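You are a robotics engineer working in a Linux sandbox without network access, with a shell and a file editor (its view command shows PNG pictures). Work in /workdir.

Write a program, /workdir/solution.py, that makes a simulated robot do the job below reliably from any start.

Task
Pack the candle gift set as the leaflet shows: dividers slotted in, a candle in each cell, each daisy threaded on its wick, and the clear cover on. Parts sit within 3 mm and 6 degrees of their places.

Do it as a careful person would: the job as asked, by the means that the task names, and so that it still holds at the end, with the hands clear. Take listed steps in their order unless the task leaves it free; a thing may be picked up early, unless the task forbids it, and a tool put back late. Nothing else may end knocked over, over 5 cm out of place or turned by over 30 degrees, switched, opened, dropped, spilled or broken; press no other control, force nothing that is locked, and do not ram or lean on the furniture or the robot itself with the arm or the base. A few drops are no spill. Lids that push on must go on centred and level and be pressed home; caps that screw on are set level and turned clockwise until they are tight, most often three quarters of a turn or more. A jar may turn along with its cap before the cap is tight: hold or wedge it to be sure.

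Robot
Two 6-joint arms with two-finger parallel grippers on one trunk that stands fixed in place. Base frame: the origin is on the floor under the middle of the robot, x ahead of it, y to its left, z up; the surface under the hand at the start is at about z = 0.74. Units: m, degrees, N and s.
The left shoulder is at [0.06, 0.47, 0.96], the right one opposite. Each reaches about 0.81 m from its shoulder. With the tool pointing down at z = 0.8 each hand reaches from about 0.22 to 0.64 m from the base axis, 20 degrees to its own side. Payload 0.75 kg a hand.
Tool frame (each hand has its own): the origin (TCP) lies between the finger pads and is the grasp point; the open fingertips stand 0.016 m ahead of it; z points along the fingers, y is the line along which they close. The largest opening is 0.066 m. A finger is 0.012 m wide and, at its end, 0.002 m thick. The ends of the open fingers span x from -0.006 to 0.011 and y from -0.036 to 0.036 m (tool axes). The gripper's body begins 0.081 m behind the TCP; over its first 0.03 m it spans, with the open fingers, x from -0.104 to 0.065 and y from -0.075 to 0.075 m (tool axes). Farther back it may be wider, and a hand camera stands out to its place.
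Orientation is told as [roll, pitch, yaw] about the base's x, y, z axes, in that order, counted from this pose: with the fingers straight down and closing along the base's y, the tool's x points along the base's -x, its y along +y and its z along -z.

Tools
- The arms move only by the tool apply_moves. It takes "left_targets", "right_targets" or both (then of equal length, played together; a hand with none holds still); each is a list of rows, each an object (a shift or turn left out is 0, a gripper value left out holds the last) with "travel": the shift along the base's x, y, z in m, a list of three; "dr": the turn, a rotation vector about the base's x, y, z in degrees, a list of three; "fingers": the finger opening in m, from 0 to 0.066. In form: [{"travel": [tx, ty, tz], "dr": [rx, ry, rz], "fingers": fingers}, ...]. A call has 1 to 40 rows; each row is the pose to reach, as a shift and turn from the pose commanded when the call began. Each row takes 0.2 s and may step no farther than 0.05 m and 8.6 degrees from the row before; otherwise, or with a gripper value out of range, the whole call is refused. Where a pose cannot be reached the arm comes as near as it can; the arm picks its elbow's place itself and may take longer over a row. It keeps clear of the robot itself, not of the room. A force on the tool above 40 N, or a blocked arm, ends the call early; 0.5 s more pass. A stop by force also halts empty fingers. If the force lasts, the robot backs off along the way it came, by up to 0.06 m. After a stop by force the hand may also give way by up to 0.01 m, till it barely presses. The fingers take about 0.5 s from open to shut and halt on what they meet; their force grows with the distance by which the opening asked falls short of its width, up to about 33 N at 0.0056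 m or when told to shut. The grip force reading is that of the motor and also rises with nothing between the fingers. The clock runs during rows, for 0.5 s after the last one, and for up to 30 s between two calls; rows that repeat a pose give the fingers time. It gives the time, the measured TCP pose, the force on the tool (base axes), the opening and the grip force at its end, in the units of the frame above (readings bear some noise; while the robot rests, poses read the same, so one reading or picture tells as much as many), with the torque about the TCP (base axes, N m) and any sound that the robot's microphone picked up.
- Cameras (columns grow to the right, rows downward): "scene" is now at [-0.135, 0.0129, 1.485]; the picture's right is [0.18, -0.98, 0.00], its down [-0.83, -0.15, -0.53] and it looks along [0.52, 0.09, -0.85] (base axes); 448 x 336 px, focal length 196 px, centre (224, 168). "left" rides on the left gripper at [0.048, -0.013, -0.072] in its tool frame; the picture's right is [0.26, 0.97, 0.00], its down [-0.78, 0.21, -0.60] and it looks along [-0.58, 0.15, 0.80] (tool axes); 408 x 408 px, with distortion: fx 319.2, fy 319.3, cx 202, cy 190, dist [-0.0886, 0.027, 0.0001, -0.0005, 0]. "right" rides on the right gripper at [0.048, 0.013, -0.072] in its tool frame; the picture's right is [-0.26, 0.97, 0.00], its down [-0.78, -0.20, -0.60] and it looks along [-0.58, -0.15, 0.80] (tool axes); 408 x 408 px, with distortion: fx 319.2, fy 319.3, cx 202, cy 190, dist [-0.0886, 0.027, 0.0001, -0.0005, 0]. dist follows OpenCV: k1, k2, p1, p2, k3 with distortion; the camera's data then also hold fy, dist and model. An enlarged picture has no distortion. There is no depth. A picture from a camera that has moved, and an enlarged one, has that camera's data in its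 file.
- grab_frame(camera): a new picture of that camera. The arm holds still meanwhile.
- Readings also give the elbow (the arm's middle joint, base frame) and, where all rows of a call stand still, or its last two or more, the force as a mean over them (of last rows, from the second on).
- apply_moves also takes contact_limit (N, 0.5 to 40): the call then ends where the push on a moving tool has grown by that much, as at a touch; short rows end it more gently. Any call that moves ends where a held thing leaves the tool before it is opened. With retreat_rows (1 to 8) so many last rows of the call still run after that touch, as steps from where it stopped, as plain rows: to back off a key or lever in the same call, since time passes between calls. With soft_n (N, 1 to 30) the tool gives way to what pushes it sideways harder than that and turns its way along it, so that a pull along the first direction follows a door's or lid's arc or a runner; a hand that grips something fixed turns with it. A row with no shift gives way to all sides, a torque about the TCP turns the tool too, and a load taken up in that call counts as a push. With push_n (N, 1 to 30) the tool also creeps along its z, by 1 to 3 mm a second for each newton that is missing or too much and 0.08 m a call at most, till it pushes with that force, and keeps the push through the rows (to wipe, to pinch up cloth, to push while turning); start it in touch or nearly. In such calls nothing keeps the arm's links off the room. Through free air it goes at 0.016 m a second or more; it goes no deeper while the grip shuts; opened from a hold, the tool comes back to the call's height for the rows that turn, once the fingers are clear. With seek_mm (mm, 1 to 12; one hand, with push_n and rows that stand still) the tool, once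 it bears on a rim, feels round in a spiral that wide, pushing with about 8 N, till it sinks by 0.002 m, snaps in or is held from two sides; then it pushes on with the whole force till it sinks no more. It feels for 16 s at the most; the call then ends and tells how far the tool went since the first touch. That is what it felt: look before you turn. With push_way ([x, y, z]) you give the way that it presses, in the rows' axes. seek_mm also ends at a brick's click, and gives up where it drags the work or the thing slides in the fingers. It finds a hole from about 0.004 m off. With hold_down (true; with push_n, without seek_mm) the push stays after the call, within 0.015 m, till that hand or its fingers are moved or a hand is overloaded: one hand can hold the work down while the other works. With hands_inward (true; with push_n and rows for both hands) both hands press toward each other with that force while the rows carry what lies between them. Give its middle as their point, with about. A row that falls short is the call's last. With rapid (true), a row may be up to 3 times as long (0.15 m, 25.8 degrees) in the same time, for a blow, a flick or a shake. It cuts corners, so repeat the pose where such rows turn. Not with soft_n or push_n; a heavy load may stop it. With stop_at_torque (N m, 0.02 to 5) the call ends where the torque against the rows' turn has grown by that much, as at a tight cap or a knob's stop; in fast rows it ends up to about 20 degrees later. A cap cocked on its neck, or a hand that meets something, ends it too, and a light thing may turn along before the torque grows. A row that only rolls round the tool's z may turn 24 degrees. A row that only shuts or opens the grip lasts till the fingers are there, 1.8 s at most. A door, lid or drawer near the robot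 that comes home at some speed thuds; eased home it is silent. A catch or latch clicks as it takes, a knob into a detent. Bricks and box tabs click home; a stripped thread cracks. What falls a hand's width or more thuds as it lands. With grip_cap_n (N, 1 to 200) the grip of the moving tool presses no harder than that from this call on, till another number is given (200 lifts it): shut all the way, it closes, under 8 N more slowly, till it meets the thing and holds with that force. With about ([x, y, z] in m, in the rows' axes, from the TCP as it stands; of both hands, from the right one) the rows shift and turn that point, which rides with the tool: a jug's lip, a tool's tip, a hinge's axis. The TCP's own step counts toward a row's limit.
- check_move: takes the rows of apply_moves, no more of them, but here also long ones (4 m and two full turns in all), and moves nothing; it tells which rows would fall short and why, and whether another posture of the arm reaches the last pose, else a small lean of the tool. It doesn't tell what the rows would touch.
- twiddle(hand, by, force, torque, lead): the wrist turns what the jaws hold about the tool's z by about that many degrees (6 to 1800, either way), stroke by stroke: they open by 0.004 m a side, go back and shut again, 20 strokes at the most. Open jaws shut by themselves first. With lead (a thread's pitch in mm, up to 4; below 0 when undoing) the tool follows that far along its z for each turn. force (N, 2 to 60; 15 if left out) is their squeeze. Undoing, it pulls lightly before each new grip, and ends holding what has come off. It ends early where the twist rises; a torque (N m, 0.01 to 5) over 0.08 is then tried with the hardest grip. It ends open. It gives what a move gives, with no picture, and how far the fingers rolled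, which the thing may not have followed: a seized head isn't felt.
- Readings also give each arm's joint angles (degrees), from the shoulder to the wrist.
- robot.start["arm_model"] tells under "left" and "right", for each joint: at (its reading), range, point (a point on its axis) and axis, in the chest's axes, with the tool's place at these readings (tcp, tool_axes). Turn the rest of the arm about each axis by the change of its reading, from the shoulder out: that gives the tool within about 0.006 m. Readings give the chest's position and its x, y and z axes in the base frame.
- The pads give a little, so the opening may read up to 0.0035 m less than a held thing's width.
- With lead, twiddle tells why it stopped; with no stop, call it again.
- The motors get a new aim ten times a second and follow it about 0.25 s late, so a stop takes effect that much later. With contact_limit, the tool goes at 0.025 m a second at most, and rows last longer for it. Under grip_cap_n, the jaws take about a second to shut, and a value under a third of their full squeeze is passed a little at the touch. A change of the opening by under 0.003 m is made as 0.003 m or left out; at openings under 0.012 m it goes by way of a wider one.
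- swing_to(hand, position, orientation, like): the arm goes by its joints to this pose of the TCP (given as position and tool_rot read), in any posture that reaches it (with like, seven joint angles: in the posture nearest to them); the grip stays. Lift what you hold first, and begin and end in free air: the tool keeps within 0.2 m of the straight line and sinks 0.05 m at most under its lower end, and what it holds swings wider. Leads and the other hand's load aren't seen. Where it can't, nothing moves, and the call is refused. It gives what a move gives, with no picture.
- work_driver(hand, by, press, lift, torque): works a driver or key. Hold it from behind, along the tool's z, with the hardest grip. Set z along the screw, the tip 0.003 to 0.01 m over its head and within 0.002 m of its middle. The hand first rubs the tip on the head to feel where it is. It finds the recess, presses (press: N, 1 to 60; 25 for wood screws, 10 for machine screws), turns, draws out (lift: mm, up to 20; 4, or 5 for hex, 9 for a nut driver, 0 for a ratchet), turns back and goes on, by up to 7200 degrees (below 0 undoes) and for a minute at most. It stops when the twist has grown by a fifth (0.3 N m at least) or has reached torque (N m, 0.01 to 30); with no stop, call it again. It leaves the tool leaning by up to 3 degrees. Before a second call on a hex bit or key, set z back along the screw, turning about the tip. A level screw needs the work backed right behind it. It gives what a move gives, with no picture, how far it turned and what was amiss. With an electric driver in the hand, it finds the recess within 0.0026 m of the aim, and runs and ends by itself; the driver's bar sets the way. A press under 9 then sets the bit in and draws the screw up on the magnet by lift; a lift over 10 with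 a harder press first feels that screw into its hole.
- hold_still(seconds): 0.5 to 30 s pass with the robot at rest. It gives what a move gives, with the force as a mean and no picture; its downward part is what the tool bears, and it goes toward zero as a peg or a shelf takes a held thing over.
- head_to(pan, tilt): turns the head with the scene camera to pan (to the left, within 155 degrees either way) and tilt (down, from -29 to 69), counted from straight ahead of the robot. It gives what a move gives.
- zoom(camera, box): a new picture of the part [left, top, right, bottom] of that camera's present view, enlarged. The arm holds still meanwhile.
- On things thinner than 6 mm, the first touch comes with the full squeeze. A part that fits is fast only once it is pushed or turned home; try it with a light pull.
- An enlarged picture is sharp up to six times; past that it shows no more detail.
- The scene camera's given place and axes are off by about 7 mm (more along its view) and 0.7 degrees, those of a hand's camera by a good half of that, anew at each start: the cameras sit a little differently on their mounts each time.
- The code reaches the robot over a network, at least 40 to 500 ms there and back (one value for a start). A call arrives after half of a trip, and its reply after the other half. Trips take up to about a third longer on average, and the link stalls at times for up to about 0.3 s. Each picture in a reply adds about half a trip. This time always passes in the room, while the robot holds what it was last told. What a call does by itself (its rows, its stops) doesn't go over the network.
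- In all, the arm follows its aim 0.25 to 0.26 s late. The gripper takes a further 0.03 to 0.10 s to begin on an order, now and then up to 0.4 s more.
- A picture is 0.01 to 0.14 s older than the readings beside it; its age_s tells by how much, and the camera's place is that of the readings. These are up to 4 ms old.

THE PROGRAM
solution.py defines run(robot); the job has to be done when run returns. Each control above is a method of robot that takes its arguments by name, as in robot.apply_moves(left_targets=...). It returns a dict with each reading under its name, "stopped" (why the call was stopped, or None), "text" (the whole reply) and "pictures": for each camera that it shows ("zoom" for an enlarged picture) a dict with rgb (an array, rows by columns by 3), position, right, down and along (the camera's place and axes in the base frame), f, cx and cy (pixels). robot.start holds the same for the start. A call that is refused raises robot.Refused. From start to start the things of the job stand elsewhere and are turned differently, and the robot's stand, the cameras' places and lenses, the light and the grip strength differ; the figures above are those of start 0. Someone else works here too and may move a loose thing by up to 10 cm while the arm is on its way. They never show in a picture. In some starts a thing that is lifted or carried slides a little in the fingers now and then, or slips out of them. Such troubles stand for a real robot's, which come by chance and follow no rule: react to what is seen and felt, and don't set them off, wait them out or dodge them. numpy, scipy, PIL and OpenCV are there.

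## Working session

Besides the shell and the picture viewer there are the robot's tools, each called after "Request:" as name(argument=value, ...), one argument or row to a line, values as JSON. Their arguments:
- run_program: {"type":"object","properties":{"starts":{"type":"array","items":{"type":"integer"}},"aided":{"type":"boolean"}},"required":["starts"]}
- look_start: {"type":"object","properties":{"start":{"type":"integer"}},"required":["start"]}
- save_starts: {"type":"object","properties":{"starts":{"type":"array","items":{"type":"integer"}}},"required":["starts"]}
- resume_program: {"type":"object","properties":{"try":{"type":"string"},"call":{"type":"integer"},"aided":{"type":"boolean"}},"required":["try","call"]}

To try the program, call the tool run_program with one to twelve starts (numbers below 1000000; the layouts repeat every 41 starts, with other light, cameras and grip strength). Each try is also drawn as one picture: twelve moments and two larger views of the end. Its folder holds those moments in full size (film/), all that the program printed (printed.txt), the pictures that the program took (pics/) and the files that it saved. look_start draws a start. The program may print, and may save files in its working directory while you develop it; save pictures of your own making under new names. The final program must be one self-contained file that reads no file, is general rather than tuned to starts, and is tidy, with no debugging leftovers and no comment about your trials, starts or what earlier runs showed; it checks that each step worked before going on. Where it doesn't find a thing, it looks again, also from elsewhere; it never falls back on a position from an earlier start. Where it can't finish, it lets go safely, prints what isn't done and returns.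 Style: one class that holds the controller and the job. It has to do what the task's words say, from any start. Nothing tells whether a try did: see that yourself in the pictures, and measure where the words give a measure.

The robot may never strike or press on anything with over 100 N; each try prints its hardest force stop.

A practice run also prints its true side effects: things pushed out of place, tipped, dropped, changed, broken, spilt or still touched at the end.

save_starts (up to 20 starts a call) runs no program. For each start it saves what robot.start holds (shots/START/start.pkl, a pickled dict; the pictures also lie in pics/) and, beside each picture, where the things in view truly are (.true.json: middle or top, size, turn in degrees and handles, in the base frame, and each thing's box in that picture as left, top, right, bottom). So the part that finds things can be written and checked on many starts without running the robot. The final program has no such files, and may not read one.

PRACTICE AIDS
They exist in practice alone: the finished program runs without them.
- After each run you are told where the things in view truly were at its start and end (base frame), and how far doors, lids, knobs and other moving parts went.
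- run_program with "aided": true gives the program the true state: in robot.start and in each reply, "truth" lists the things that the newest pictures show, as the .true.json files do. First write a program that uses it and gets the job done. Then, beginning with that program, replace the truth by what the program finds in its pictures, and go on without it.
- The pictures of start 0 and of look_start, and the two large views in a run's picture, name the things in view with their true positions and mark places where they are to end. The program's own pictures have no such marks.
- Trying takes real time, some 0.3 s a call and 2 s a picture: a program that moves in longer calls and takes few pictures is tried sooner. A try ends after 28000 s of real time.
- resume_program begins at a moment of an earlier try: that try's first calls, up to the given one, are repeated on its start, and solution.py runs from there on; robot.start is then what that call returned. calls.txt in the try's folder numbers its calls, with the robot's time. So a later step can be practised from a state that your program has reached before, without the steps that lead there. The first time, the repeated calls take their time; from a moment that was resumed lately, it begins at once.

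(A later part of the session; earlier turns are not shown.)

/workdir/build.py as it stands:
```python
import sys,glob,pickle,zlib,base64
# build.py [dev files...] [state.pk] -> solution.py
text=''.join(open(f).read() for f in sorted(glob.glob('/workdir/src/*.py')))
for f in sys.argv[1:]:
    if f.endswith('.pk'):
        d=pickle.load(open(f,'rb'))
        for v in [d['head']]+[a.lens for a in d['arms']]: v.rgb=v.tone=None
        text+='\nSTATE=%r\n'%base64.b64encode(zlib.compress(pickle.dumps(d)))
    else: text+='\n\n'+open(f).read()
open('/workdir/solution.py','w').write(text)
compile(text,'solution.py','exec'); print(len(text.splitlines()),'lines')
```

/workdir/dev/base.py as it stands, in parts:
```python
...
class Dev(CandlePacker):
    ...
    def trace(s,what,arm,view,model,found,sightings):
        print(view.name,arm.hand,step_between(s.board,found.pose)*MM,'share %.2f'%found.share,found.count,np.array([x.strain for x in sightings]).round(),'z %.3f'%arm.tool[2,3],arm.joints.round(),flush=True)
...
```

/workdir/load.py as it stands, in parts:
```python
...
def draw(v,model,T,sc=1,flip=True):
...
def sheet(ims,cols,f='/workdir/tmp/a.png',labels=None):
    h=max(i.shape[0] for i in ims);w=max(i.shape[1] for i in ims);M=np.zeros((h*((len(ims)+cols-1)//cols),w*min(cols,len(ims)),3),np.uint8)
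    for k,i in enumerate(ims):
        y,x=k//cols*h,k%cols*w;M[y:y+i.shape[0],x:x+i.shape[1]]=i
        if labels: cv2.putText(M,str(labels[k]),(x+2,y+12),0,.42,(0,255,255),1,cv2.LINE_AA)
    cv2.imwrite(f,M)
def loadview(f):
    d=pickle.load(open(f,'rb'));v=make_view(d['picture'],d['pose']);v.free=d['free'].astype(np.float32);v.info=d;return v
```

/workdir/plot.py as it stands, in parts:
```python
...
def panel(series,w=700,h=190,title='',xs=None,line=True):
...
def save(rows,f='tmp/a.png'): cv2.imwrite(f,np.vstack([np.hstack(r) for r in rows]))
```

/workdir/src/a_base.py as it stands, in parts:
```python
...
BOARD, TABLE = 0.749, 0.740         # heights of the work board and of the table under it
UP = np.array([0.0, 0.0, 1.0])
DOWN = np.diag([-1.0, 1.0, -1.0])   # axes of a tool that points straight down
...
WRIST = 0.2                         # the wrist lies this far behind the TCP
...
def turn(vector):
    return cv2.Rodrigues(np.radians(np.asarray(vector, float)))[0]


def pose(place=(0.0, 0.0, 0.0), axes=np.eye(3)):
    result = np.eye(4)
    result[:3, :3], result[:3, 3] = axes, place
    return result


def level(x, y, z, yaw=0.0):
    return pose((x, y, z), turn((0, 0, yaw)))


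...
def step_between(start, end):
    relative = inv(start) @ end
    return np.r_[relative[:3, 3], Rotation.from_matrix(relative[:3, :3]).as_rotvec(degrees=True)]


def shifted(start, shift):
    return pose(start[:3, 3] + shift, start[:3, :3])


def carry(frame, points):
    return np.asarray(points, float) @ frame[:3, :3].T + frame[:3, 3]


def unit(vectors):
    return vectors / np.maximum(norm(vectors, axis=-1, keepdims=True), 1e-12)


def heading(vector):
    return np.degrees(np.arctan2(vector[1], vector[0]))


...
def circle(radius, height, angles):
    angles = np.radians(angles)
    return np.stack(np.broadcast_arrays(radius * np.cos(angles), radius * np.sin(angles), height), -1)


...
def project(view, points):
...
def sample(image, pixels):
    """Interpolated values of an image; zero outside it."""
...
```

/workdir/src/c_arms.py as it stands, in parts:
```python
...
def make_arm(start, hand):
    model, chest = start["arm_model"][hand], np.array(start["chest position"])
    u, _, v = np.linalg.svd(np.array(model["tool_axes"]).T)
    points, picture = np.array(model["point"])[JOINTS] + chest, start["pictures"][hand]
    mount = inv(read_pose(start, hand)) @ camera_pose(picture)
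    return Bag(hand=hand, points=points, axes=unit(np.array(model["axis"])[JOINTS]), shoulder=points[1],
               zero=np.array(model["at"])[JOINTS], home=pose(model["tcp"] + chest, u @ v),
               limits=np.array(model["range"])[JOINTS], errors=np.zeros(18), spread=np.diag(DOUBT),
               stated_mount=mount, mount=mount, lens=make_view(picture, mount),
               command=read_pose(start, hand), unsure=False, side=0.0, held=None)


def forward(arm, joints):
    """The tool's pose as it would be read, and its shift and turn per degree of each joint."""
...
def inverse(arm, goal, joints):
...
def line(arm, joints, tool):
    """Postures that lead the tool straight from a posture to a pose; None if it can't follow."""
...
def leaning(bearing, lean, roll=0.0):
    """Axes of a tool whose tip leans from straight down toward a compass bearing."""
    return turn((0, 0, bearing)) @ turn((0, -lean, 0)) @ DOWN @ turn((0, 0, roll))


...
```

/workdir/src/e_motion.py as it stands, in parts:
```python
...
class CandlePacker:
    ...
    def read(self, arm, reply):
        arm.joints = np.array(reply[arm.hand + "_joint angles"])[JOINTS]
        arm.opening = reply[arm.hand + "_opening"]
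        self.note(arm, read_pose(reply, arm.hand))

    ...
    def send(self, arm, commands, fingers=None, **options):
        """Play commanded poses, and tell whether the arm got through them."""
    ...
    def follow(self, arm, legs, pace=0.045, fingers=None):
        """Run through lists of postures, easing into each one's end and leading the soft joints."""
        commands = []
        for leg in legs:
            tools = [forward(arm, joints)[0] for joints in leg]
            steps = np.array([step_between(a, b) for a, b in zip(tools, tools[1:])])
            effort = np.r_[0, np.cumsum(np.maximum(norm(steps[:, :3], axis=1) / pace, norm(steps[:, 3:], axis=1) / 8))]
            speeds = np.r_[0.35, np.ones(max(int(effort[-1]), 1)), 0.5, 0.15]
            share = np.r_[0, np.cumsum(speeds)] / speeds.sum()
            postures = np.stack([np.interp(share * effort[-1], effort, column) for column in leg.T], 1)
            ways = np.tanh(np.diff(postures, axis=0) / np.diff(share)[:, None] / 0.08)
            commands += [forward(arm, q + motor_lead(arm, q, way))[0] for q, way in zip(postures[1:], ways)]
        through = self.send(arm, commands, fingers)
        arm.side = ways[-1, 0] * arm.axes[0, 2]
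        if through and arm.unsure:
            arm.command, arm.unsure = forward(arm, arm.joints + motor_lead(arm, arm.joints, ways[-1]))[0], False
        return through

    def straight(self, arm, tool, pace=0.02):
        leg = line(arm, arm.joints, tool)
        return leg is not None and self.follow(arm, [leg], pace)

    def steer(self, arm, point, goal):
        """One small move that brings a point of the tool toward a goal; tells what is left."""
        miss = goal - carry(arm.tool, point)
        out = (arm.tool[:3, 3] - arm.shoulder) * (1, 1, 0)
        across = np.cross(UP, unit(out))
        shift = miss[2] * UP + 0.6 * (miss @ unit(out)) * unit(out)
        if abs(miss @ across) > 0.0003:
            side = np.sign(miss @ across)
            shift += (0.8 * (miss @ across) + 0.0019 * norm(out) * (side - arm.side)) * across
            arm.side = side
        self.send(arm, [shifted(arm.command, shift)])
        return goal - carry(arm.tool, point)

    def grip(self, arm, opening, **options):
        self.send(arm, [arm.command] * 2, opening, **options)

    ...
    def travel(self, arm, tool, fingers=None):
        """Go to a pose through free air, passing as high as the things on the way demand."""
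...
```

```bash
cd /workdir; python3 - <<'E'
exec(open('/workdir/load.py').read())
fs=sorted(glob.glob('/workdir/runs/021_start3/v*.pkl'))
sheet([draw(loadview(f),None,None) for f in fs],4,labels=[f.split('/')[-1] for f in fs])
E
cat runs/021_start3/printed.txt | head -60
```

```text
cover 0 -30 [-1.58 -0.22 -0.81 -0.1  -0.51 -0.  ]
cover -40 5 [ 0.73  0.27  0.76  0.18  0.4  -0.1 ]
cover 50 10 [-0.02  0.4   0.22 -0.16  0.22  0.4 ]
cover -90 20 [ 0.96  0.23  0.47 -0.14  0.23 -0.53]
cover 0 30 [0.22 0.02 0.01 0.06 0.16 0.26]
tray 0 -30 [ 0.04  0.23  0.56 -0.07 -0.24  0.01]
tray 0 5 [ 0.21 -1.04  0.26 -0.11  0.24 -0.08]
tray -60 10 [-0.19  1.49 -0.06 -0.2  -0.25  0.1 ]
tray 40 25 [-0.3   1.11  0.49 -0.01 -0.01 -0.05]
tray2 0 -25 [ 1.46 -0.18  1.   -0.15  0.25  0.14]
tray2 -50 15 [ 1.19 -0.24  0.31  0.31  0.09 -0.04]
hover [ 1.29  1.16  0.7   0.04  0.22 -0.12]
low [ 1.09  0.89  0.8   0.18  0.12 -0.15]
[[ 0.86  0.87  0.42 -0.24  0.81  0.85  0.36  1.    0.12 -0.43]
 [-0.65  0.68  0.7   0.62 -0.88  0.5   0.59 -0.09 -0.39  0.02]
 [ 0.58  0.16  0.16 -1.22  0.72  0.62 -0.28  0.71  0.12 -0.48]] [-0.06  0.72  0.08]
lift [ 1.34  0.06 14.83] [-0.03 -0.   -0.04]
lift [ 0.82  0.03 50.2 ] [-0.1  -0.01 -0.13] 171.3
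hover [-0.08 -0.75  0.02 -0.07  0.12  0.01]
low [ 0.61 -0.24 -0.02  0.08  0.12  0.08]
[[ 1.5   1.91  1.97  1.36  0.08 -0.53 -0.94 -2.43 -1.   -0.23]
 [-0.15 -0.03 -0.23 -0.13 -0.16 -0.14 -0.23 -0.21 -0.03 -0.36]
 [ 1.94  0.03  2.01  1.3  -0.09 -1.78 -0.07 -2.13  0.47  0.07]] [0.13 0.23 0.14]
lift [ 0.69 -0.18 14.1 ] [ 0.08 -0.1  -0.03]
lift [ 0.97 -0.03 48.94] [ 0.02 -0.1  -0.11] 187.3
hover [ 1.11 -0.72  0.76 -0.32  0.21  0.1 ]
low [ 1.58  0.31  0.84 -0.1   0.33  0.34]
[[ 1.63  1.96  1.82 -0.51 -0.89 -2.16 -1.08 -0.2   0.79  0.79]
 [-0.14 -0.33 -0.58 -0.49  0.21  0.66  0.89 -1.05 -0.48  0.15]
 [ 1.28  1.45  1.64 -0.66 -1.76 -2.53  0.19  0.79  1.19 -1.31]] [-0.26  0.42  0.2 ]
lift [ 0.33 -0.12 11.85] [-0.12  0.2  -0.03]
lift [ 0.36 -0.03 47.4 ] [-0.16  0.3  -0.11] 203.2
hover [ 2.18  1.12  0.42 -0.26  0.18 -0.23]
low [ 1.13  1.35  0.63 -0.37  0.27 -0.09]
[[ 1.26  1.45  1.92  2.02 -0.01 -0.35 -1.   -2.43 -1.32 -0.13]
 [ 0.53  1.01  0.37  0.03 -0.32 -0.24 -0.14 -0.49 -0.59  0.19]
 [ 1.3   0.61  0.8   1.69  0.31  0.7  -1.5  -3.76 -0.35  0.35]] [-0.1   0.26 -0.04]
lift [ 0.03 -0.39 13.77] [ 0.02 -0.3   0.07]
lift [ 0.27  0.04 48.32] [-0.08 -0.19 -0.  ] 219.5
hover [ 1.12 -0.18  0.43 -0.2  -0.09 -0.13]
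low [ 1.45 -0.92  0.25 -0.08 -0.13 -0.16]
[[ 1.    2.05  2.06  0.76 -0.27  0.04 -0.07 -0.82 -2.46 -0.7 ]
 [-0.53  0.42  0.56  0.58  0.54  0.47 -0.27 -0.25 -0.8  -0.54]
 [ 0.05  2.4   1.54  0.04  0.04 -0.87 -0.17 -0.37 -3.02  0.99]] [ 0.26  0.24 -0.11]
lift [-0.28 -0.08 13.46] [-0.17 -0.29  0.17]
lift [ 0.48  0.23 49.25] [-0.26 -0.22 -0.03] 236.0
```

View /workdir/tmp/a.png

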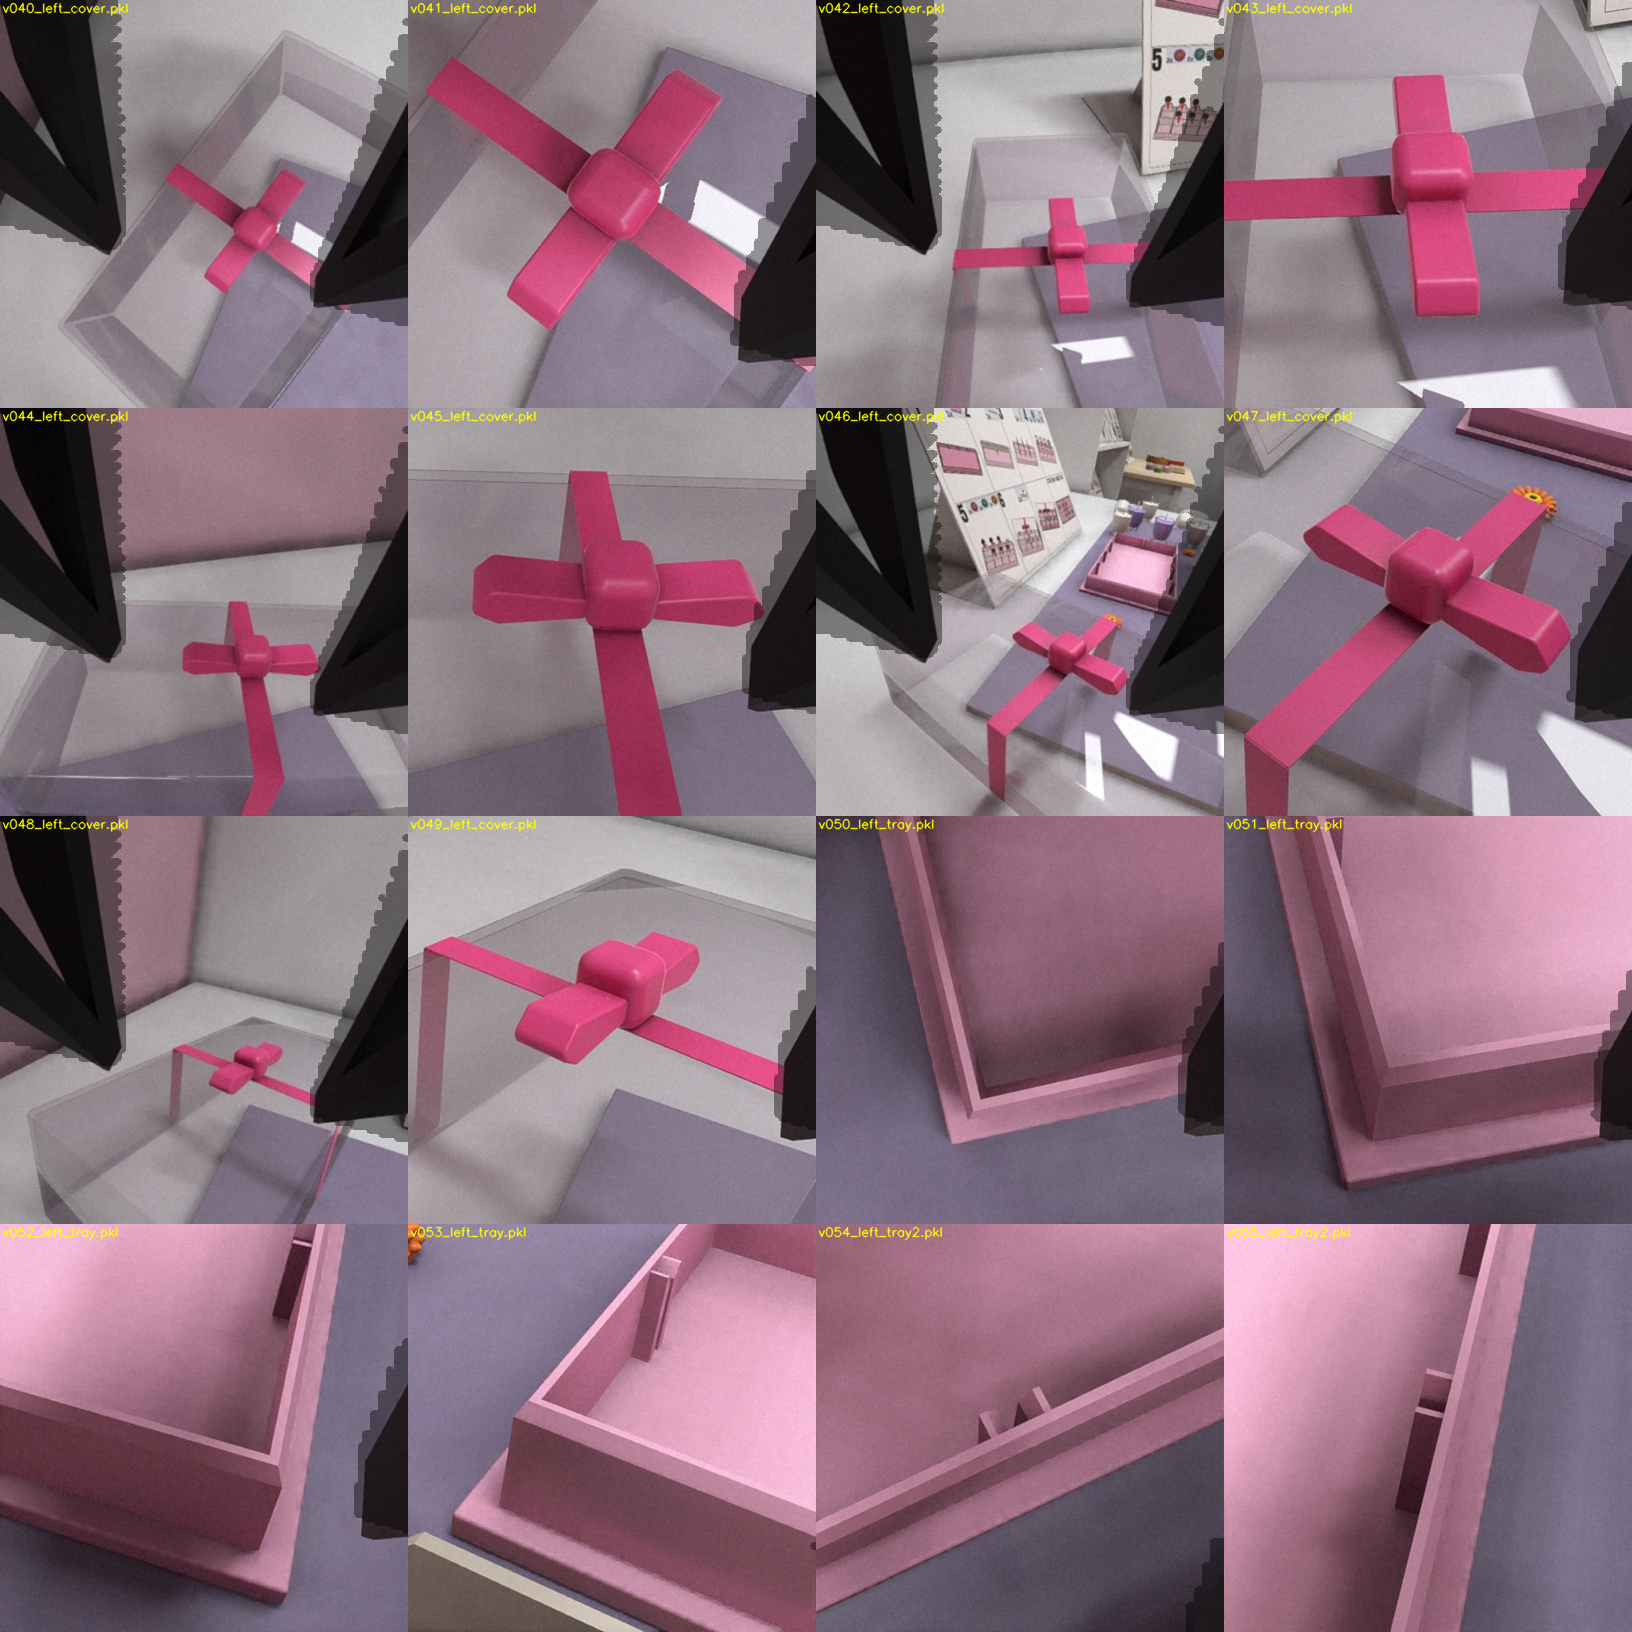

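```bash
cd /workdir; python3 - <<'E'
s=open('/workdir/src/e_motion.py').read()
old=s[s.index("    def steer(self"):s.index("    def grip(self")]
new='''    def approach(self, arm, tool, point, tolerance):
        """Come down to a pose so that a point of the tool arrives within a tolerance of its place.

        The joints stick where they turn back, so the tool comes in from one side and is only led onward.
        """
        goal, out = carry(tool, point), unit((tool[:3, 3] - arm.shoulder) * (1, 1, 0))
        sides, margin = np.array([out, np.cross(UP, out)]), np.array([0.003, 0.002])
        for _ in range(3):
            high = line(arm, arm.joints, shifted(tool, 0.024 * UP + 2.2 * margin @ sides))
            low = high is not None and line(arm, high[-1], shifted(tool, 0.011 * UP + margin @ sides))
            if not np.ndim(low) or not self.follow(arm, [high, low], 0.02):
                return False
            excess = sides @ (carry(arm.tool, point) - goal)
            self.trace("excess", excess, 0)
            for height in (0.008, 0.005, 0.0025, 0):
                fall = carry(arm.tool, point)[2] - goal[2] - height
                self.send(arm, [shifted(arm.command, -max(fall, 0.001) * UP - 0.7 * np.maximum(excess, 0) @ sides)])
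                excess = sides @ (carry(arm.tool, point) - goal)
                self.trace("excess", excess, carry(arm.tool, point)[2] - goal[2] - height)
            if norm(excess) < tolerance:
                return True
            margin = margin - np.minimum(excess, 0)
        return False

'''
s=s.replace(old,new).replace("        arm.side = ways[-1, 0] * arm.axes[0, 2]\n","")
open('/workdir/src/e_motion.py','w').write(s)
s=open('/workdir/src/c_arms.py').read().replace(" side=0.0,","")
open('/workdir/src/c_arms.py','w').write(s)
E
cat > dev/t22.py <<'E'
def run(robot):
    s=Dev(robot);L,R=s.arms;s.robot.calls=46;out=[]
    s.trace=lambda w,e,z:out.append(np.r_[e,z]*1e3)
    pt=np.array([.002,0,.013])
    for x,y,z,b,lean in((-.031,.093,.07,0,10),(.031,.093,.07,0,15),(.031,.031,.07,0,15),(.031,-.031,.07,10,22),(-.031,-.093,.07,-10,22),(0,.03,.07,-50,12),(.031,-.093,.08,0,33),(-.03,-.06,.06,45,25),(-.03,.2,.07,0,10)):
        g=carry(s.tray,(x,y,z));ax=leaning(heading(g-L.shoulder)+b,lean);T=pose(g-ax@pt,ax)
        s.travel(L,shifted(T,.04*UP));out.clear();ok=s.approach(L,T,pt,.002)
        o=unit((g-L.shoulder)*(1,1,0));M=np.array([o,np.cross(UP,o),UP])
        for k in(4,8):
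            s.send(L,[shifted(L.command,-.004*UP)]);out.append(M@(carry(L.tool,pt)-g+k*1e-3*UP)*1e3)
        print(ok,L.joints.round(),T[:3,:3]@step_between(T,L.tool)[3:],s.robot.t);print(np.array(out).T)
E
python3 build.py dev/base.py dev/t22.py runs/019_start3/state.pk
```

```text
858 lines
```

Request:
resume_program(
  try="019_start3",
  call=46,
)

```text
start 3: the program ran to its end; ended at 202 s after 72 calls; force stops 0; side effects: none; picture: runs/022_start3/film.png
truly, at the start (base frame, m): long divider middle [0.406, 0.13, 0.766], turned -90.0 degrees; short divider middle [0.365, 0.285, 0.766], turned -90.0 degrees; short divider middle [0.365, 0.13, 0.766], turned -90.0 degrees; short divider middle [0.365, -0.025, 0.766], turned -90.0 degrees; ivory tulip candle middle [0.53, -0.268, 0.783], turned 131.0 degrees; ivory tulip candle middle [0.32, -0.153, 0.783], turned 167.0 degrees; teal wax daisy middle [0.307, 0.098, 0.753], turned 118.0 degrees; ivory tulip candle middle [0.609, -0.317, 0.758], turned 4.0 degrees; pink wax daisy middle [0.423, 0.332, 0.753], turned 127.0 degrees; lilac tulip candle middle [0.486, -0.089, 0.783], turned -4.0 degrees; lilac tulip candle middle [0.555, -0.148, 0.783], turned 38.0 degrees; ivory tulip candle middle [0.428, -0.324, 0.759], turned 10.0 degrees; pink wax daisy middle [0.321, 0.325, 0.753], turned -136.0 degrees; ivory tulip candle middle [0.578, -0.07, 0.783], turned 145.0 degrees; teal wax daisy middle [0.33, 0.15, 0.753], turned 70.0 degrees; ivory tulip candle middle [0.411, -0.115, 0.783], turned -19.0 degrees
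truly, at the end (base frame, m): long divider middle [0.406, 0.13, 0.766], turned -90.0 degrees; short divider middle [0.365, 0.285, 0.766], turned -90.0 degrees; short divider middle [0.365, 0.13, 0.766], turned -90.0 degrees; short divider middle [0.365, -0.025, 0.766], turned -90.0 degrees; ivory tulip candle middle [0.53, -0.268, 0.783], turned 131.0 degrees; orange wax daisy middle [0.522, 0.329, 0.753], turned 178.0 degrees; ivory tulip candle middle [0.32, -0.153, 0.783], turned 167.0 degrees; teal wax daisy middle [0.307, 0.098, 0.753], turned 118.0 degrees; ivory tulip candle middle [0.609, -0.317, 0.758], turned 4.0 degrees; pink wax daisy middle [0.423, 0.332, 0.753], turned 127.0 degrees; lilac tulip candle middle [0.486, -0.089, 0.783], turned -4.0 degrees; lilac tulip candle middle [0.555, -0.148, 0.783], turned 38.0 degrees; ivory tulip candle middle [0.428, -0.324, 0.759], turned 10.0 degrees; pink wax daisy middle [0.321, 0.325, 0.753], turned -136.0 degrees; ivory tulip candle middle [0.578, -0.07, 0.783], turned 145.0 degrees; teal wax daisy middle [0.33, 0.15, 0.753], turned 70.0 degrees
True [30. 30. 94.  0. 44.  3.] [-0.07  0.18 -0.24] 120.5
[[ 1.57  0.78  0.81  0.46 -0.15 -0.17 -0.49]
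 [ 3.24 -0.54 -0.35 -0.56 -0.47 -0.49 -0.5 ]
 [ 0.    0.22  0.51  0.3  -0.61 -0.2   0.08]]
True [27. 36. 83.  0. 44.  3.] [-0.13  0.2  -0.04] 130.2
[[ 2.96 -0.48 -1.1  -0.69 -0.66  0.01  0.02]
 [ 3.54  0.9  -1.14 -1.22 -1.25 -1.21 -1.47]
 [ 0.   -2.66 -0.55  1.23  1.41  1.7   1.49]]
True [33. 42. 73.  0. 49.  2.] [ 0.14  0.41 -0.17] 139.9
[[ 1.27  0.13  0.4   1.12  0.02 -0.09 -0.27]
 [ 2.1   0.87 -0.61 -0.73 -0.49 -0.71 -0.83]
 [ 0.   -1.82  0.88  2.85 -0.75 -1.26 -0.85]]
True [39. 45. 68. -6. 44. 18.] [ 0.13  0.18 -0.01] 149.5
[[ 2.74  0.15 -0.19 -0.29 -0.27 -0.32 -0.2 ]
 [ 2.21  1.65 -0.21 -0.41 -0.23 -0.67 -0.48]
 [ 0.   -2.8  -1.    0.8   2.18  1.97  1.97]]
True [ 45.  44.  70.   5.  43. -12.] [0.34 0.15 0.08] 159.7
[[ 2.4  -0.43 -1.58 -1.51 -0.98 -0.16 -0.55]
 [ 3.14  0.64 -0.3  -0.38 -0.07 -0.07 -0.78]
 [ 0.   -3.34 -1.51  0.99  1.68  2.17  2.36]]
True [ 31.  42.  73.  12.  56. -56.] [0.18 0.4  0.01] 170.0
[[ 0.69  1.11  0.67  0.65  0.28 -0.63 -1.  ]
 [ 3.23  0.58 -0.65 -0.57 -0.39 -0.67 -0.57]
 [ 0.   -0.6   1.31  1.6  -0.   -1.2  -2.58]]
True [42. 46. 68. -2. 32.  4.] [ 0.13  0.02 -0.1 ] 180.5
[[ 2.46 -0.56 -0.65 -0.59 -0.1   0.05  0.19]
 [ 1.1   1.18 -0.21 -0.29 -0.34 -0.39 -0.56]
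 [ 0.   -4.36 -2.15  0.15  2.35  2.84  3.74]]
True [ 50.  45.  71. -25.  50.  68.] [0.14 0.26 0.13] 190.9
[[ 1.5   0.72  0.91  0.45 -0.12 -0.33  0.24]
 [ 2.58  0.94 -0.53 -0.44 -0.46 -0.24 -0.7 ]
 [ 0.   -0.1   0.72  0.32  0.72  0.73  0.33]]
True [ 18.  23. 106.   0.  39.   3.] [-0.04  0.15 -0.24] 201.6
[[ 2.54  0.61  0.34  0.09 -1.3  -0.81 -0.02]
 [ 1.65  0.38  0.59  0.39  0.18  0.19  0.04]
 [ 0.   -0.56  0.14  0.03 -0.48  0.23 -0.29]]
```

```bash
cd /workdir; python3 - <<'E'
exec(open('/workdir/load.py').read())
import plot
st,out=pickle.load(open('runs/018_start4/out.pk','rb'));a=make_arm(st,'left')
M=turn((0,0,-38.5));T=pose((.5,.12,.87),M@turn((0,-12,0))@DOWN)
rows=[]
for name in('radial','tangent'):
    o=[x for x in out if x[0]==name];q=np.array([x[3] for x in o]);c=np.array([x[1] for x in o]);p=np.array([x[2] for x in o])
    qt=np.array([inverse(a,shifted(T,M@ci*1e-3),q[0]) for ci in c])
    k=0 if name=='radial' else 1
    rows.append([plot.panel([c[:,k],p[:,k],p[:,2]-p[0,2]],title=name+' cmd, pos, z',w=600)]+[plot.panel([qt[:,j]-qt[0,j],q[:,j]-q[0,j]],title='q%d'%j,w=400) for j in((1,2,4) if k==0 else (0,3,5))])
o=[x for x in out if x[0]=='steps'];q=np.array([x[3] for x in o]);c=np.array([x[1] for x in o]);p=np.array([x[2] for x in o]);qt=np.array([inverse(a,shifted(T,M@ci*1e-3),q[0]) for ci in c])
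rows.append([plot.panel([p[:,0]-p[0,0],p[:,1]-p[0,1],p[:,2]-c[:,2]-p[0,2]],title='steps r,t,z',w=600)]+[plot.panel([q[:,j]-qt[:,j]],title='q%d-target'%j,w=400) for j in(1,2,4)])
plot.save(rows)
E
```

```text
(no output)
```

View /workdir/tmp/a.png

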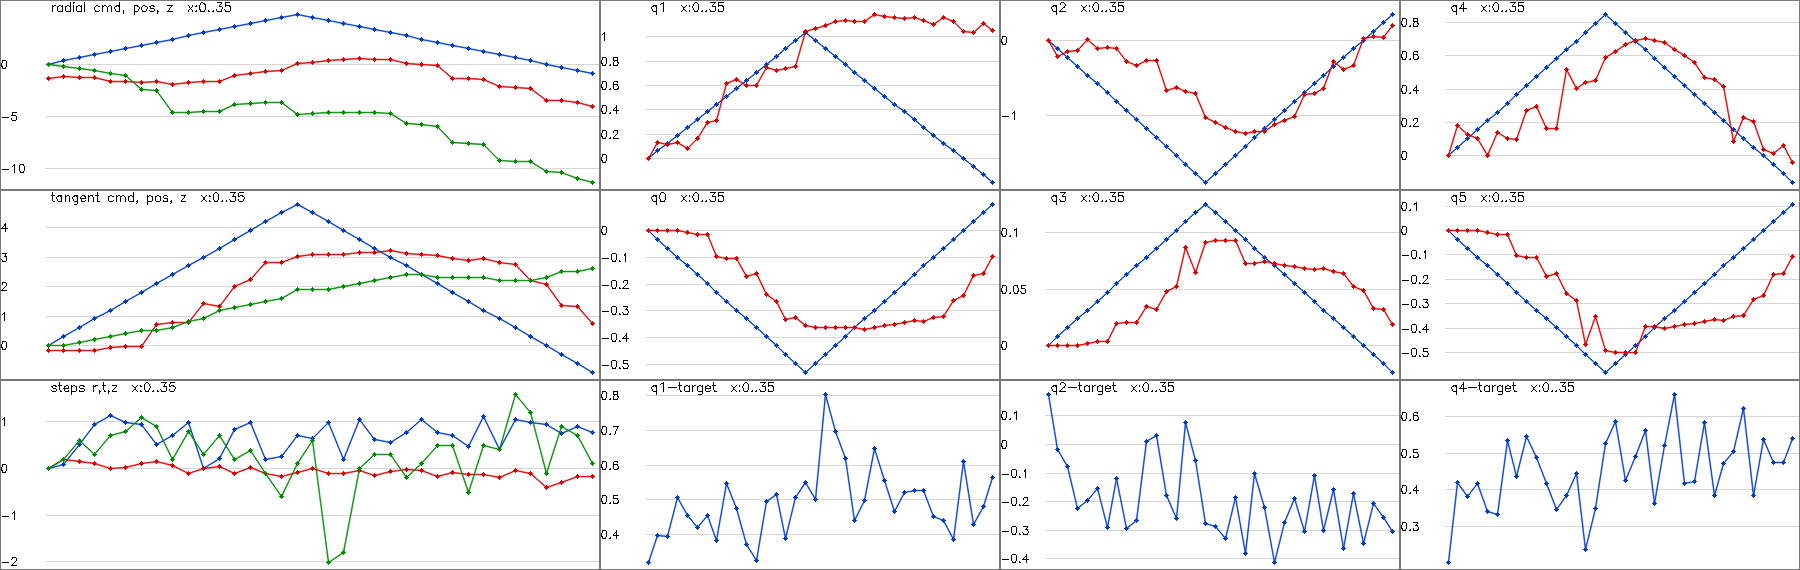

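```bash
cd /workdir; python3 - <<'E'
s=open('/workdir/src/e_motion.py').read()
old=s[s.index("    def approach(self"):s.index("    def grip(self")]
new='''    def approach(self, arm, tool, point, tolerance):
        """Come down to a pose so that a point of the tool arrives within a tolerance of its place.

        The joints stick in small moves, so a miss is mended by a new run-up that is aimed off by as much.
        """
        out = unit((tool[:3, 3] - arm.shoulder) * (1, 1, 0))
        run_up, aim = 0.018 * UP + 0.003 * out + 0.003 * np.cross(UP, out), tool
        for lap in range(6):
            high = line(arm, arm.joints, shifted(aim, run_up))
            low = None if high is None else line(arm, high[-1], aim)
            if low is None or not self.follow(arm, [high, low], 0.02):
                return False
            miss = carry(tool, point) - carry(arm.tool, point)
            self.trace("miss", np.array([out, np.cross(UP, out), UP]) @ miss, tool[:3, :3] @ step_between(tool, arm.tool)[3:])
            if norm(miss[:2]) < tolerance:
                return True
            aim = shifted(aim, miss / (1 + 0.6 * lap))
        return False

'''
s=s.replace(old,new)
open('/workdir/src/e_motion.py','w').write(s)
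s=open('/workdir/dev/t22.py').read().replace("s.approach(L,T,pt,.002)","s.approach(L,T,pt,0)").replace("out.append(np.r_[e,z]*1e3)","out.append(np.r_[e*1e3,z[2]])").replace("for k in(4,8):","for k in(3,6):").replace("-.004*UP","-.003*UP").replace("out.append(M@(carry(L.tool,pt)-g+k*1e-3*UP)*1e3)","out.append(np.r_[-M@(carry(L.tool,pt)-g+k*1e-3*UP)*1e3,0])").replace(",(.031,.093,.07,0,15)","").replace(",(-.03,.2,.07,0,10)","")
open('/workdir/dev/t22.py','w').write(s)
E
python3 build.py dev/base.py dev/t22.py runs/019_start3/state.pk
```

```text
853 lines
```

Request:
resume_program(
  try="019_start3",
  call=46,
)

```text
start 3: the program ran to its end; ended at 238 s after 63 calls; force stops 0; side effects: none; picture: runs/023_start3/film.png
truly, at the start (base frame, m): long divider middle [0.406, 0.13, 0.766], turned -90.0 degrees; short divider middle [0.365, 0.285, 0.766], turned -90.0 degrees; short divider middle [0.365, 0.13, 0.766], turned -90.0 degrees; short divider middle [0.365, -0.025, 0.766], turned -90.0 degrees; ivory tulip candle middle [0.53, -0.268, 0.783], turned 131.0 degrees; ivory tulip candle middle [0.32, -0.153, 0.783], turned 167.0 degrees; teal wax daisy middle [0.307, 0.098, 0.753], turned 118.0 degrees; ivory tulip candle middle [0.609, -0.317, 0.758], turned 4.0 degrees; pink wax daisy middle [0.423, 0.332, 0.753], turned 127.0 degrees; lilac tulip candle middle [0.486, -0.089, 0.783], turned -4.0 degrees; lilac tulip candle middle [0.555, -0.148, 0.783], turned 38.0 degrees; ivory tulip candle middle [0.428, -0.324, 0.759], turned 10.0 degrees; pink wax daisy middle [0.321, 0.325, 0.753], turned -136.0 degrees; ivory tulip candle middle [0.578, -0.07, 0.783], turned 145.0 degrees; teal wax daisy middle [0.33, 0.15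, 0.753], turned 70.0 degrees; ivory tulip candle middle [0.411, -0.115, 0.783], turned -19.0 degrees
truly, at the end (base frame, m): long divider middle [0.406, 0.13, 0.766], turned -90.0 degrees; short divider middle [0.365, 0.285, 0.766], turned -90.0 degrees; short divider middle [0.365, 0.13, 0.766], turned -90.0 degrees; short divider middle [0.365, -0.025, 0.766], turned -90.0 degrees; ivory tulip candle middle [0.53, -0.268, 0.783], turned 131.0 degrees; orange wax daisy middle [0.522, 0.329, 0.753], turned 178.0 degrees; ivory tulip candle middle [0.32, -0.153, 0.783], turned 167.0 degrees; teal wax daisy middle [0.307, 0.098, 0.753], turned 118.0 degrees; ivory tulip candle middle [0.609, -0.317, 0.758], turned 4.0 degrees; pink wax daisy middle [0.423, 0.332, 0.753], turned 127.0 degrees; lilac tulip candle middle [0.486, -0.089, 0.783], turned -4.0 degrees; lilac tulip candle middle [0.555, -0.148, 0.783], turned 38.0 degrees; ivory tulip candle middle [0.428, -0.324, 0.759], turned 10.0 degrees; pink wax daisy middle [0.321, 0.325, 0.753], turned -136.0 degrees; ivory tulip candle middle [0.578, -0.07, 0.783], turned 145.0 degrees; teal wax daisy middle [0.33, 0.15, 0.753], turned 70.0 degrees
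False [31. 30. 94.  0. 44.  3.] [ 0.12  0.07 -0.08] 128.5
[[ 0.37  0.63 -0.36 -0.55  0.38 -0.34  0.44  0.76]
 [-0.65  0.88  0.37 -0.2  -0.76  1.68  1.55  1.54]
 [ 1.09  0.2  -1.29 -0.17 -0.01 -0.52 -0.32 -0.8 ]
 [-0.04  0.03 -0.07 -0.12 -0.15 -0.07  0.    0.  ]]
False [33. 42. 73. -0. 49.  3.] [ 0.24 -0.01 -0.08] 146.4
[[ 0.63  0.07  0.49  0.99 -0.39  0.03 -0.41  0.23]
 [ 0.86 -1.34 -1.09  0.73  1.23  0.21  0.92  0.63]
 [ 0.75 -0.21  0.15  0.95  0.07  0.24  0.25 -0.25]
 [-0.12 -0.16 -0.09 -0.05 -0.15 -0.06  0.    0.  ]]
False [39. 45. 68. -6. 44. 17.] [ 0.34  0.42 -0.18] 164.0
[[-0.2   1.    0.79  0.22 -0.59 -0.02  0.52  1.73]
 [-0.17  1.19 -0.82  0.38 -0.78  0.2   0.13  0.17]
 [ 0.6   0.74  0.64 -0.07 -0.19 -1.07 -0.56  1.82]
 [-0.02 -0.09 -0.21 -0.11 -0.06 -0.11  0.    0.  ]]
False [ 45.  44.  70.   5.  42. -12.] [ 0.18  0.04 -0.03] 182.1
[[ 1.99 -0.5  -0.46 -0.83 -0.05 -0.5  -0.28 -0.08]
 [-0.33 -0.5  -0.09  0.56  0.19  0.01 -0.19 -0.13]
 [ 1.95 -0.35 -0.36 -0.15 -0.46 -0.34  0.26 -0.24]
 [ 0.02 -0.07 -0.17 -0.17 -0.09 -0.06  0.    0.  ]]
False [ 31.  41.  73.  12.  56. -57.] [ 0.03 -0.01 -0.09] 200.1
[[ 0.87  0.84 -0.87 -1.2   0.8  -0.13  0.22  0.04]
 [ 0.38  0.7  -0.53 -1.06 -0.8  -0.3   0.11  0.23]
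 [ 0.54  1.21 -0.69 -0.39  0.21 -0.18 -0.97 -0.18]
 [ 0.32  0.25  0.19  0.24  0.2   0.03  0.    0.  ]]
False [42. 46. 68. -2. 32.  4.] [0.01 0.26 0.13] 218.9
[[ 0.77 -0.09  0.4  -0.01  0.67 -0.46 -0.3  -0.31]
 [ 0.69 -0.9  -0.64  1.23  0.11 -1.   -0.29 -0.27]
 [ 0.95  1.57 -0.92 -0.23 -0.53  0.07  0.17  0.18]
 [ 0.17 -0.05 -0.11 -0.06 -0.11  0.15  0.    0.  ]]
False [ 51.  45.  71. -25.  50.  68.] [0.32 0.27 0.12] 237.4
[[ 0.97 -0.82  0.71  0.31 -0.77  0.68  0.83  0.92]
 [-0.06 -0.13 -0.07  0.14  0.03 -0.04  0.51  0.58]
 [ 0.35  0.24  0.23  0.16 -0.76  0.65 -0.26 -0.06]
 [-0.08  0.04  0.07  0.03  0.14  0.18  0.    0.  ]]
```

```bash
cd /workdir; cat > dev/t24.py <<'E'
def run(robot):
    s=Dev(robot);L,R=s.arms;s.robot.calls=46
    pt=np.array([.002,0,.013]);rng=np.random.default_rng(0);log=[]
    for x,y,z,b,lean in((.031,.031,.07,0,18),):
        g=carry(s.tray,(x,y,z));ax=leaning(heading(g-L.shoulder)+b,lean);T=pose(g-ax@pt,ax)
        o=unit((g-L.shoulder)*(1,1,0));M=np.array([o,np.cross(UP,o),UP])
        s.travel(L,shifted(T,.04*UP));s.straight(L,T);C=L.command
        V={'vertical':[(0,0,20),(0,0,32),(0,0,20),(0,0,8),(0,0,2),(0,0,0)],
           'slant':[(4,5,20),(6,8,32),(4,5,20),(1.6,2,8),(.4,.5,2),(0,0,0)],
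           'slant abrupt':[(4,5,20),(6,8,32),(4,5,20),(2,2.5,10),(0,0,0)],
           'slant slow':[(4,5,20),(6,8,32),(4.5,6,24),(3,4,16),(2.2,3,12),(1.5,2,8),(.8,1,4),(0,0,0)],
           'big':[(8,12,20),(12,20,40),(8,13,26),(4,6,13),(1.3,2,4),(0,0,0)],
           'two':[(4,5,20),(6,8,32),(4,5,20),(2,2.5,10),(2,2.5,10),(2,2.5,10),(0,0,0)]}
        for name,rows in V.items():
            out=[]
            for lap in range(9):
                d=rng.uniform(-1,1,3)*(1,name!='vertical',1)
                s.send(L,[shifted(C,(np.array(r)+d)@M*1e-3) for r in rows]);e=M@(carry(L.tool,pt)-g)*1e3-d
                s.send(L,[shifted(L.command,-k*1e-3*UP) for k in(3,6)]);e2=M@(carry(L.tool,pt)-g)*1e3-d+(0,0,6)
                out.append(np.r_[e,e2-e])
            out=np.array(out);print(name,'mean',out[1:].mean(0),'sd',out[1:].std(0,ddof=1));print(out.T[[0,1,3]])
E
python3 build.py dev/base.py dev/t24.py runs/019_start3/state.pk
```

```text
863 lines
```

Request:
resume_program(
  try="019_start3",
  call=46,
)

```text
start 3: the program ran to its end; ended at 287 s after 110 calls; force stops 0; side effects: none; picture: runs/024_start3/film.png
truly, at the start (base frame, m): long divider middle [0.406, 0.13, 0.766], turned -90.0 degrees; short divider middle [0.365, 0.285, 0.766], turned -90.0 degrees; short divider middle [0.365, 0.13, 0.766], turned -90.0 degrees; short divider middle [0.365, -0.025, 0.766], turned -90.0 degrees; ivory tulip candle middle [0.53, -0.268, 0.783], turned 131.0 degrees; ivory tulip candle middle [0.32, -0.153, 0.783], turned 167.0 degrees; teal wax daisy middle [0.307, 0.098, 0.753], turned 118.0 degrees; ivory tulip candle middle [0.609, -0.317, 0.758], turned 4.0 degrees; pink wax daisy middle [0.423, 0.332, 0.753], turned 127.0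 degrees; lilac tulip candle middle [0.486, -0.089, 0.783], turned -4.0 degrees; lilac tulip candle middle [0.555, -0.148, 0.783], turned 38.0 degrees; ivory tulip candle middle [0.428, -0.324, 0.759], turned 10.0 degrees; pink wax daisy middle [0.321, 0.325, 0.753], turned -136.0 degrees; ivory tulip candle middle [0.578, -0.07, 0.783], turned 145.0 degrees; teal wax daisy middle [0.33, 0.15, 0.753], turned 70.0 degrees; ivory tulip candle middle [0.411, -0.115, 0.783], turned -19.0 degrees
truly, at the end (base frame, m): long divider middle [0.406, 0.13, 0.766], turned -90.0 degrees; short divider middle [0.365, 0.285, 0.766], turned -90.0 degrees; short divider middle [0.365, 0.13, 0.766], turned -90.0 degrees; short divider middle [0.365, -0.025, 0.766], turned -90.0 degrees; ivory tulip candle middle [0.53, -0.268, 0.783], turned 131.0 degrees; orange wax daisy middle [0.522, 0.329, 0.753], turned 178.0 degrees; ivory tulip candle middle [0.32, -0.153, 0.783], turned 167.0 degrees; teal wax daisy middle [0.307, 0.098, 0.753], turned 118.0 degrees; ivory tulip candle middle [0.609, -0.317, 0.758], turned 4.0 degrees; pink wax daisy middle [0.423, 0.332, 0.753], turned 127.0 degrees; lilac tulip candle middle [0.486, -0.089, 0.783], turned -4.0 degrees; lilac tulip candle middle [0.555, -0.148, 0.783], turned 38.0 degrees; ivory tulip candle middle [0.428, -0.324, 0.759], turned 10.0 degrees; pink wax daisy middle [0.321, 0.325, 0.753], turned -136.0 degrees; ivory tulip candle middle [0.578, -0.07, 0.783], turned 145.0 degrees; teal wax daisy middle [0.33, 0.15, 0.753], turned 70.0 degrees
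vertical mean [-0.91  0.93 -0.41 -0.11  0.01 -0.42] sd [0.52 0.16 0.49 0.38 0.16 0.44]
[[-1.7  -0.51 -0.46 -1.28 -0.66 -1.18 -1.28 -0.21 -1.71]
 [ 0.4   0.72  0.84  0.86  0.9   1.16  0.9   0.89  1.17]
 [ 0.69 -0.14 -0.21  0.03  0.06 -0.18  0.   -0.88  0.47]]
slant mean [-2.41  2.5  -5.67  1.25 -0.29  4.31] sd [0.38 0.56 1.31 0.32 0.23 1.12]
[[-1.52 -2.28 -2.51 -2.25 -3.22 -2.1  -2.04 -2.64 -2.26]
 [ 1.8   1.85  2.19  2.16  2.61  1.94  3.46  2.93  2.88]
 [ 0.61  0.93  1.88  1.35  1.26  1.31  1.25  1.16  0.82]]
slant abrupt mean [-1.73  2.08 -4.97  0.82 -0.17  3.51] sd [0.49 0.57 1.31 0.49 0.27 0.84]
[[-2.25 -1.04 -1.49 -2.14 -2.29 -1.31 -2.41 -1.55 -1.55]
 [ 1.27  2.51  2.16  1.68  1.42  2.95  1.95  2.55  1.39]
 [ 1.2   0.2   1.11  0.08  1.31  0.64  1.45  0.89  0.91]]
slant slow mean [-2.    2.27 -4.59  1.02 -0.37  3.55] sd [0.64 0.48 1.64 0.57 0.27 1.59]
[[-1.67 -1.81 -2.18 -1.73 -2.77 -2.29 -1.18 -2.86 -1.22]
 [ 3.09  2.41  1.6   2.22  2.21  1.55  2.63  2.88  2.65]
 [ 0.32  1.14  1.73  1.14  1.32  0.95  0.09  1.51  0.29]]
big mean [-2.15  2.12 -6.88  0.87 -0.11  4.69] sd [0.85 0.45 1.95 0.57 0.25 0.95]
[[-1.4  -1.16 -2.27 -2.93 -2.64 -1.27 -1.35 -3.48 -2.08]
 [ 2.56  3.02  1.85  1.46  2.23  2.2   2.28  2.07  1.88]
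 [ 0.29  0.86  0.98  1.25  1.27 -0.36  0.56  1.45  0.95]]
two mean [-1.62  1.96 -4.38  0.75 -0.05  3.54] sd [0.85 0.43 1.88 0.63 0.14 1.81]
[[-3.1  -0.21 -2.05 -2.34 -1.31 -1.09 -1.64 -1.28 -3.  ]
 [ 2.27  2.32  1.19  1.97  1.85  1.66  1.94  2.2   2.58]
 [ 1.63 -0.05  0.51  1.52  0.26  0.52  1.12  0.4   1.7 ]]
```

```bash
cd /workdir; python3 - <<'E'
s=open('/workdir/src/e_motion.py').read()
old=s[s.index("    def approach(self"):s.index("    def grip(self")]
new='''    def approach(self, arm, tool, point, tolerance):
        """Come down to a pose so that a point of the tool arrives within a tolerance of its place.

        The joints stick in small moves, so a miss is mended by a new run-up that is aimed off by part of it.
        """
        out = unit((tool[:3, 3] - arm.shoulder) * (1, 1, 0))
        across, aim, miss = np.cross(UP, out), shifted(tool, 0.0006 * (out + UP)), np.ones(3)
        for lap in range(8):
            if lap and abs(miss @ across) < tolerance:
                goal, run_up = shifted(aim, (arm.tool - aim)[:3, 3] @ across * across), 0.016 * UP
            else:
                goal, run_up = aim, 0.016 * UP + 0.003 * across
            high = line(arm, arm.joints, shifted(goal, run_up))
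            low = None if high is None else line(arm, high[-1], goal)
            if low is None or not self.follow(arm, [high, low], 0.02):
                return False
            miss = carry(tool, point) - carry(arm.tool, point)
            self.trace("miss", np.array([out, across, UP]) @ miss, tool[:3, :3] @ step_between(tool, arm.tool)[3:])
            if max(abs(miss @ out), abs(miss @ across)) < tolerance * (1 + 0.1 * lap):
                return True
            aim = shifted(aim, miss / (1.5 + lap))
        return False

    def sink(self, arm, depth, pace=0.006):
        """Go on straight down from an approach, with the first joint's motor left slack."""
        wrists = [carry(tool, (0, 0, -WRIST)) - arm.shoulder for tool in (arm.command, forward(arm, arm.joints)[0])]
        across = unit(np.cross(UP, wrists[1]))
        start = shifted(arm.command, -(wrists[0] @ across) * across)
        return self.send(arm, [shifted(start, -fall * UP) for fall in np.linspace(0, depth, int(depth / pace) + 2)[1:]])

'''
s=s.replace(old,new)
open('/workdir/src/e_motion.py','w').write(s)
E
cat > geo1.py <<'E'
exec(open('/workdir/load.py').read())
from scipy.optimize import least_squares
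V=[loadview(f'runs/020_start3/v0{k}_right_candle.pkl') for k in range(24,29)]
b=V[0].info['board'][:3,3]-(.513,.13,BOARD)
T=level(.32+b[0],-.153+b[1],BOARD,167)
# rectify the views on planes / on the cylinder
ims=[]
g=np.stack(np.meshgrid(np.arange(-200,200),np.arange(-200,200)),-1)*.000125
for v in V[:4]:
    P=carry(T,np.dstack([g[...,0],-g[...,1],np.full(g.shape[:2],.049)]));im=sample(v.rgb,project(v,P))[...,::-1].copy()
    cv2.circle(im,(200,200),152,(0,255,0));cv2.circle(im,(200,200),1,(0,255,0));ims.append(im)
sheet(ims,4)
E
python3 geo1.py
```

```text
(no output)
```

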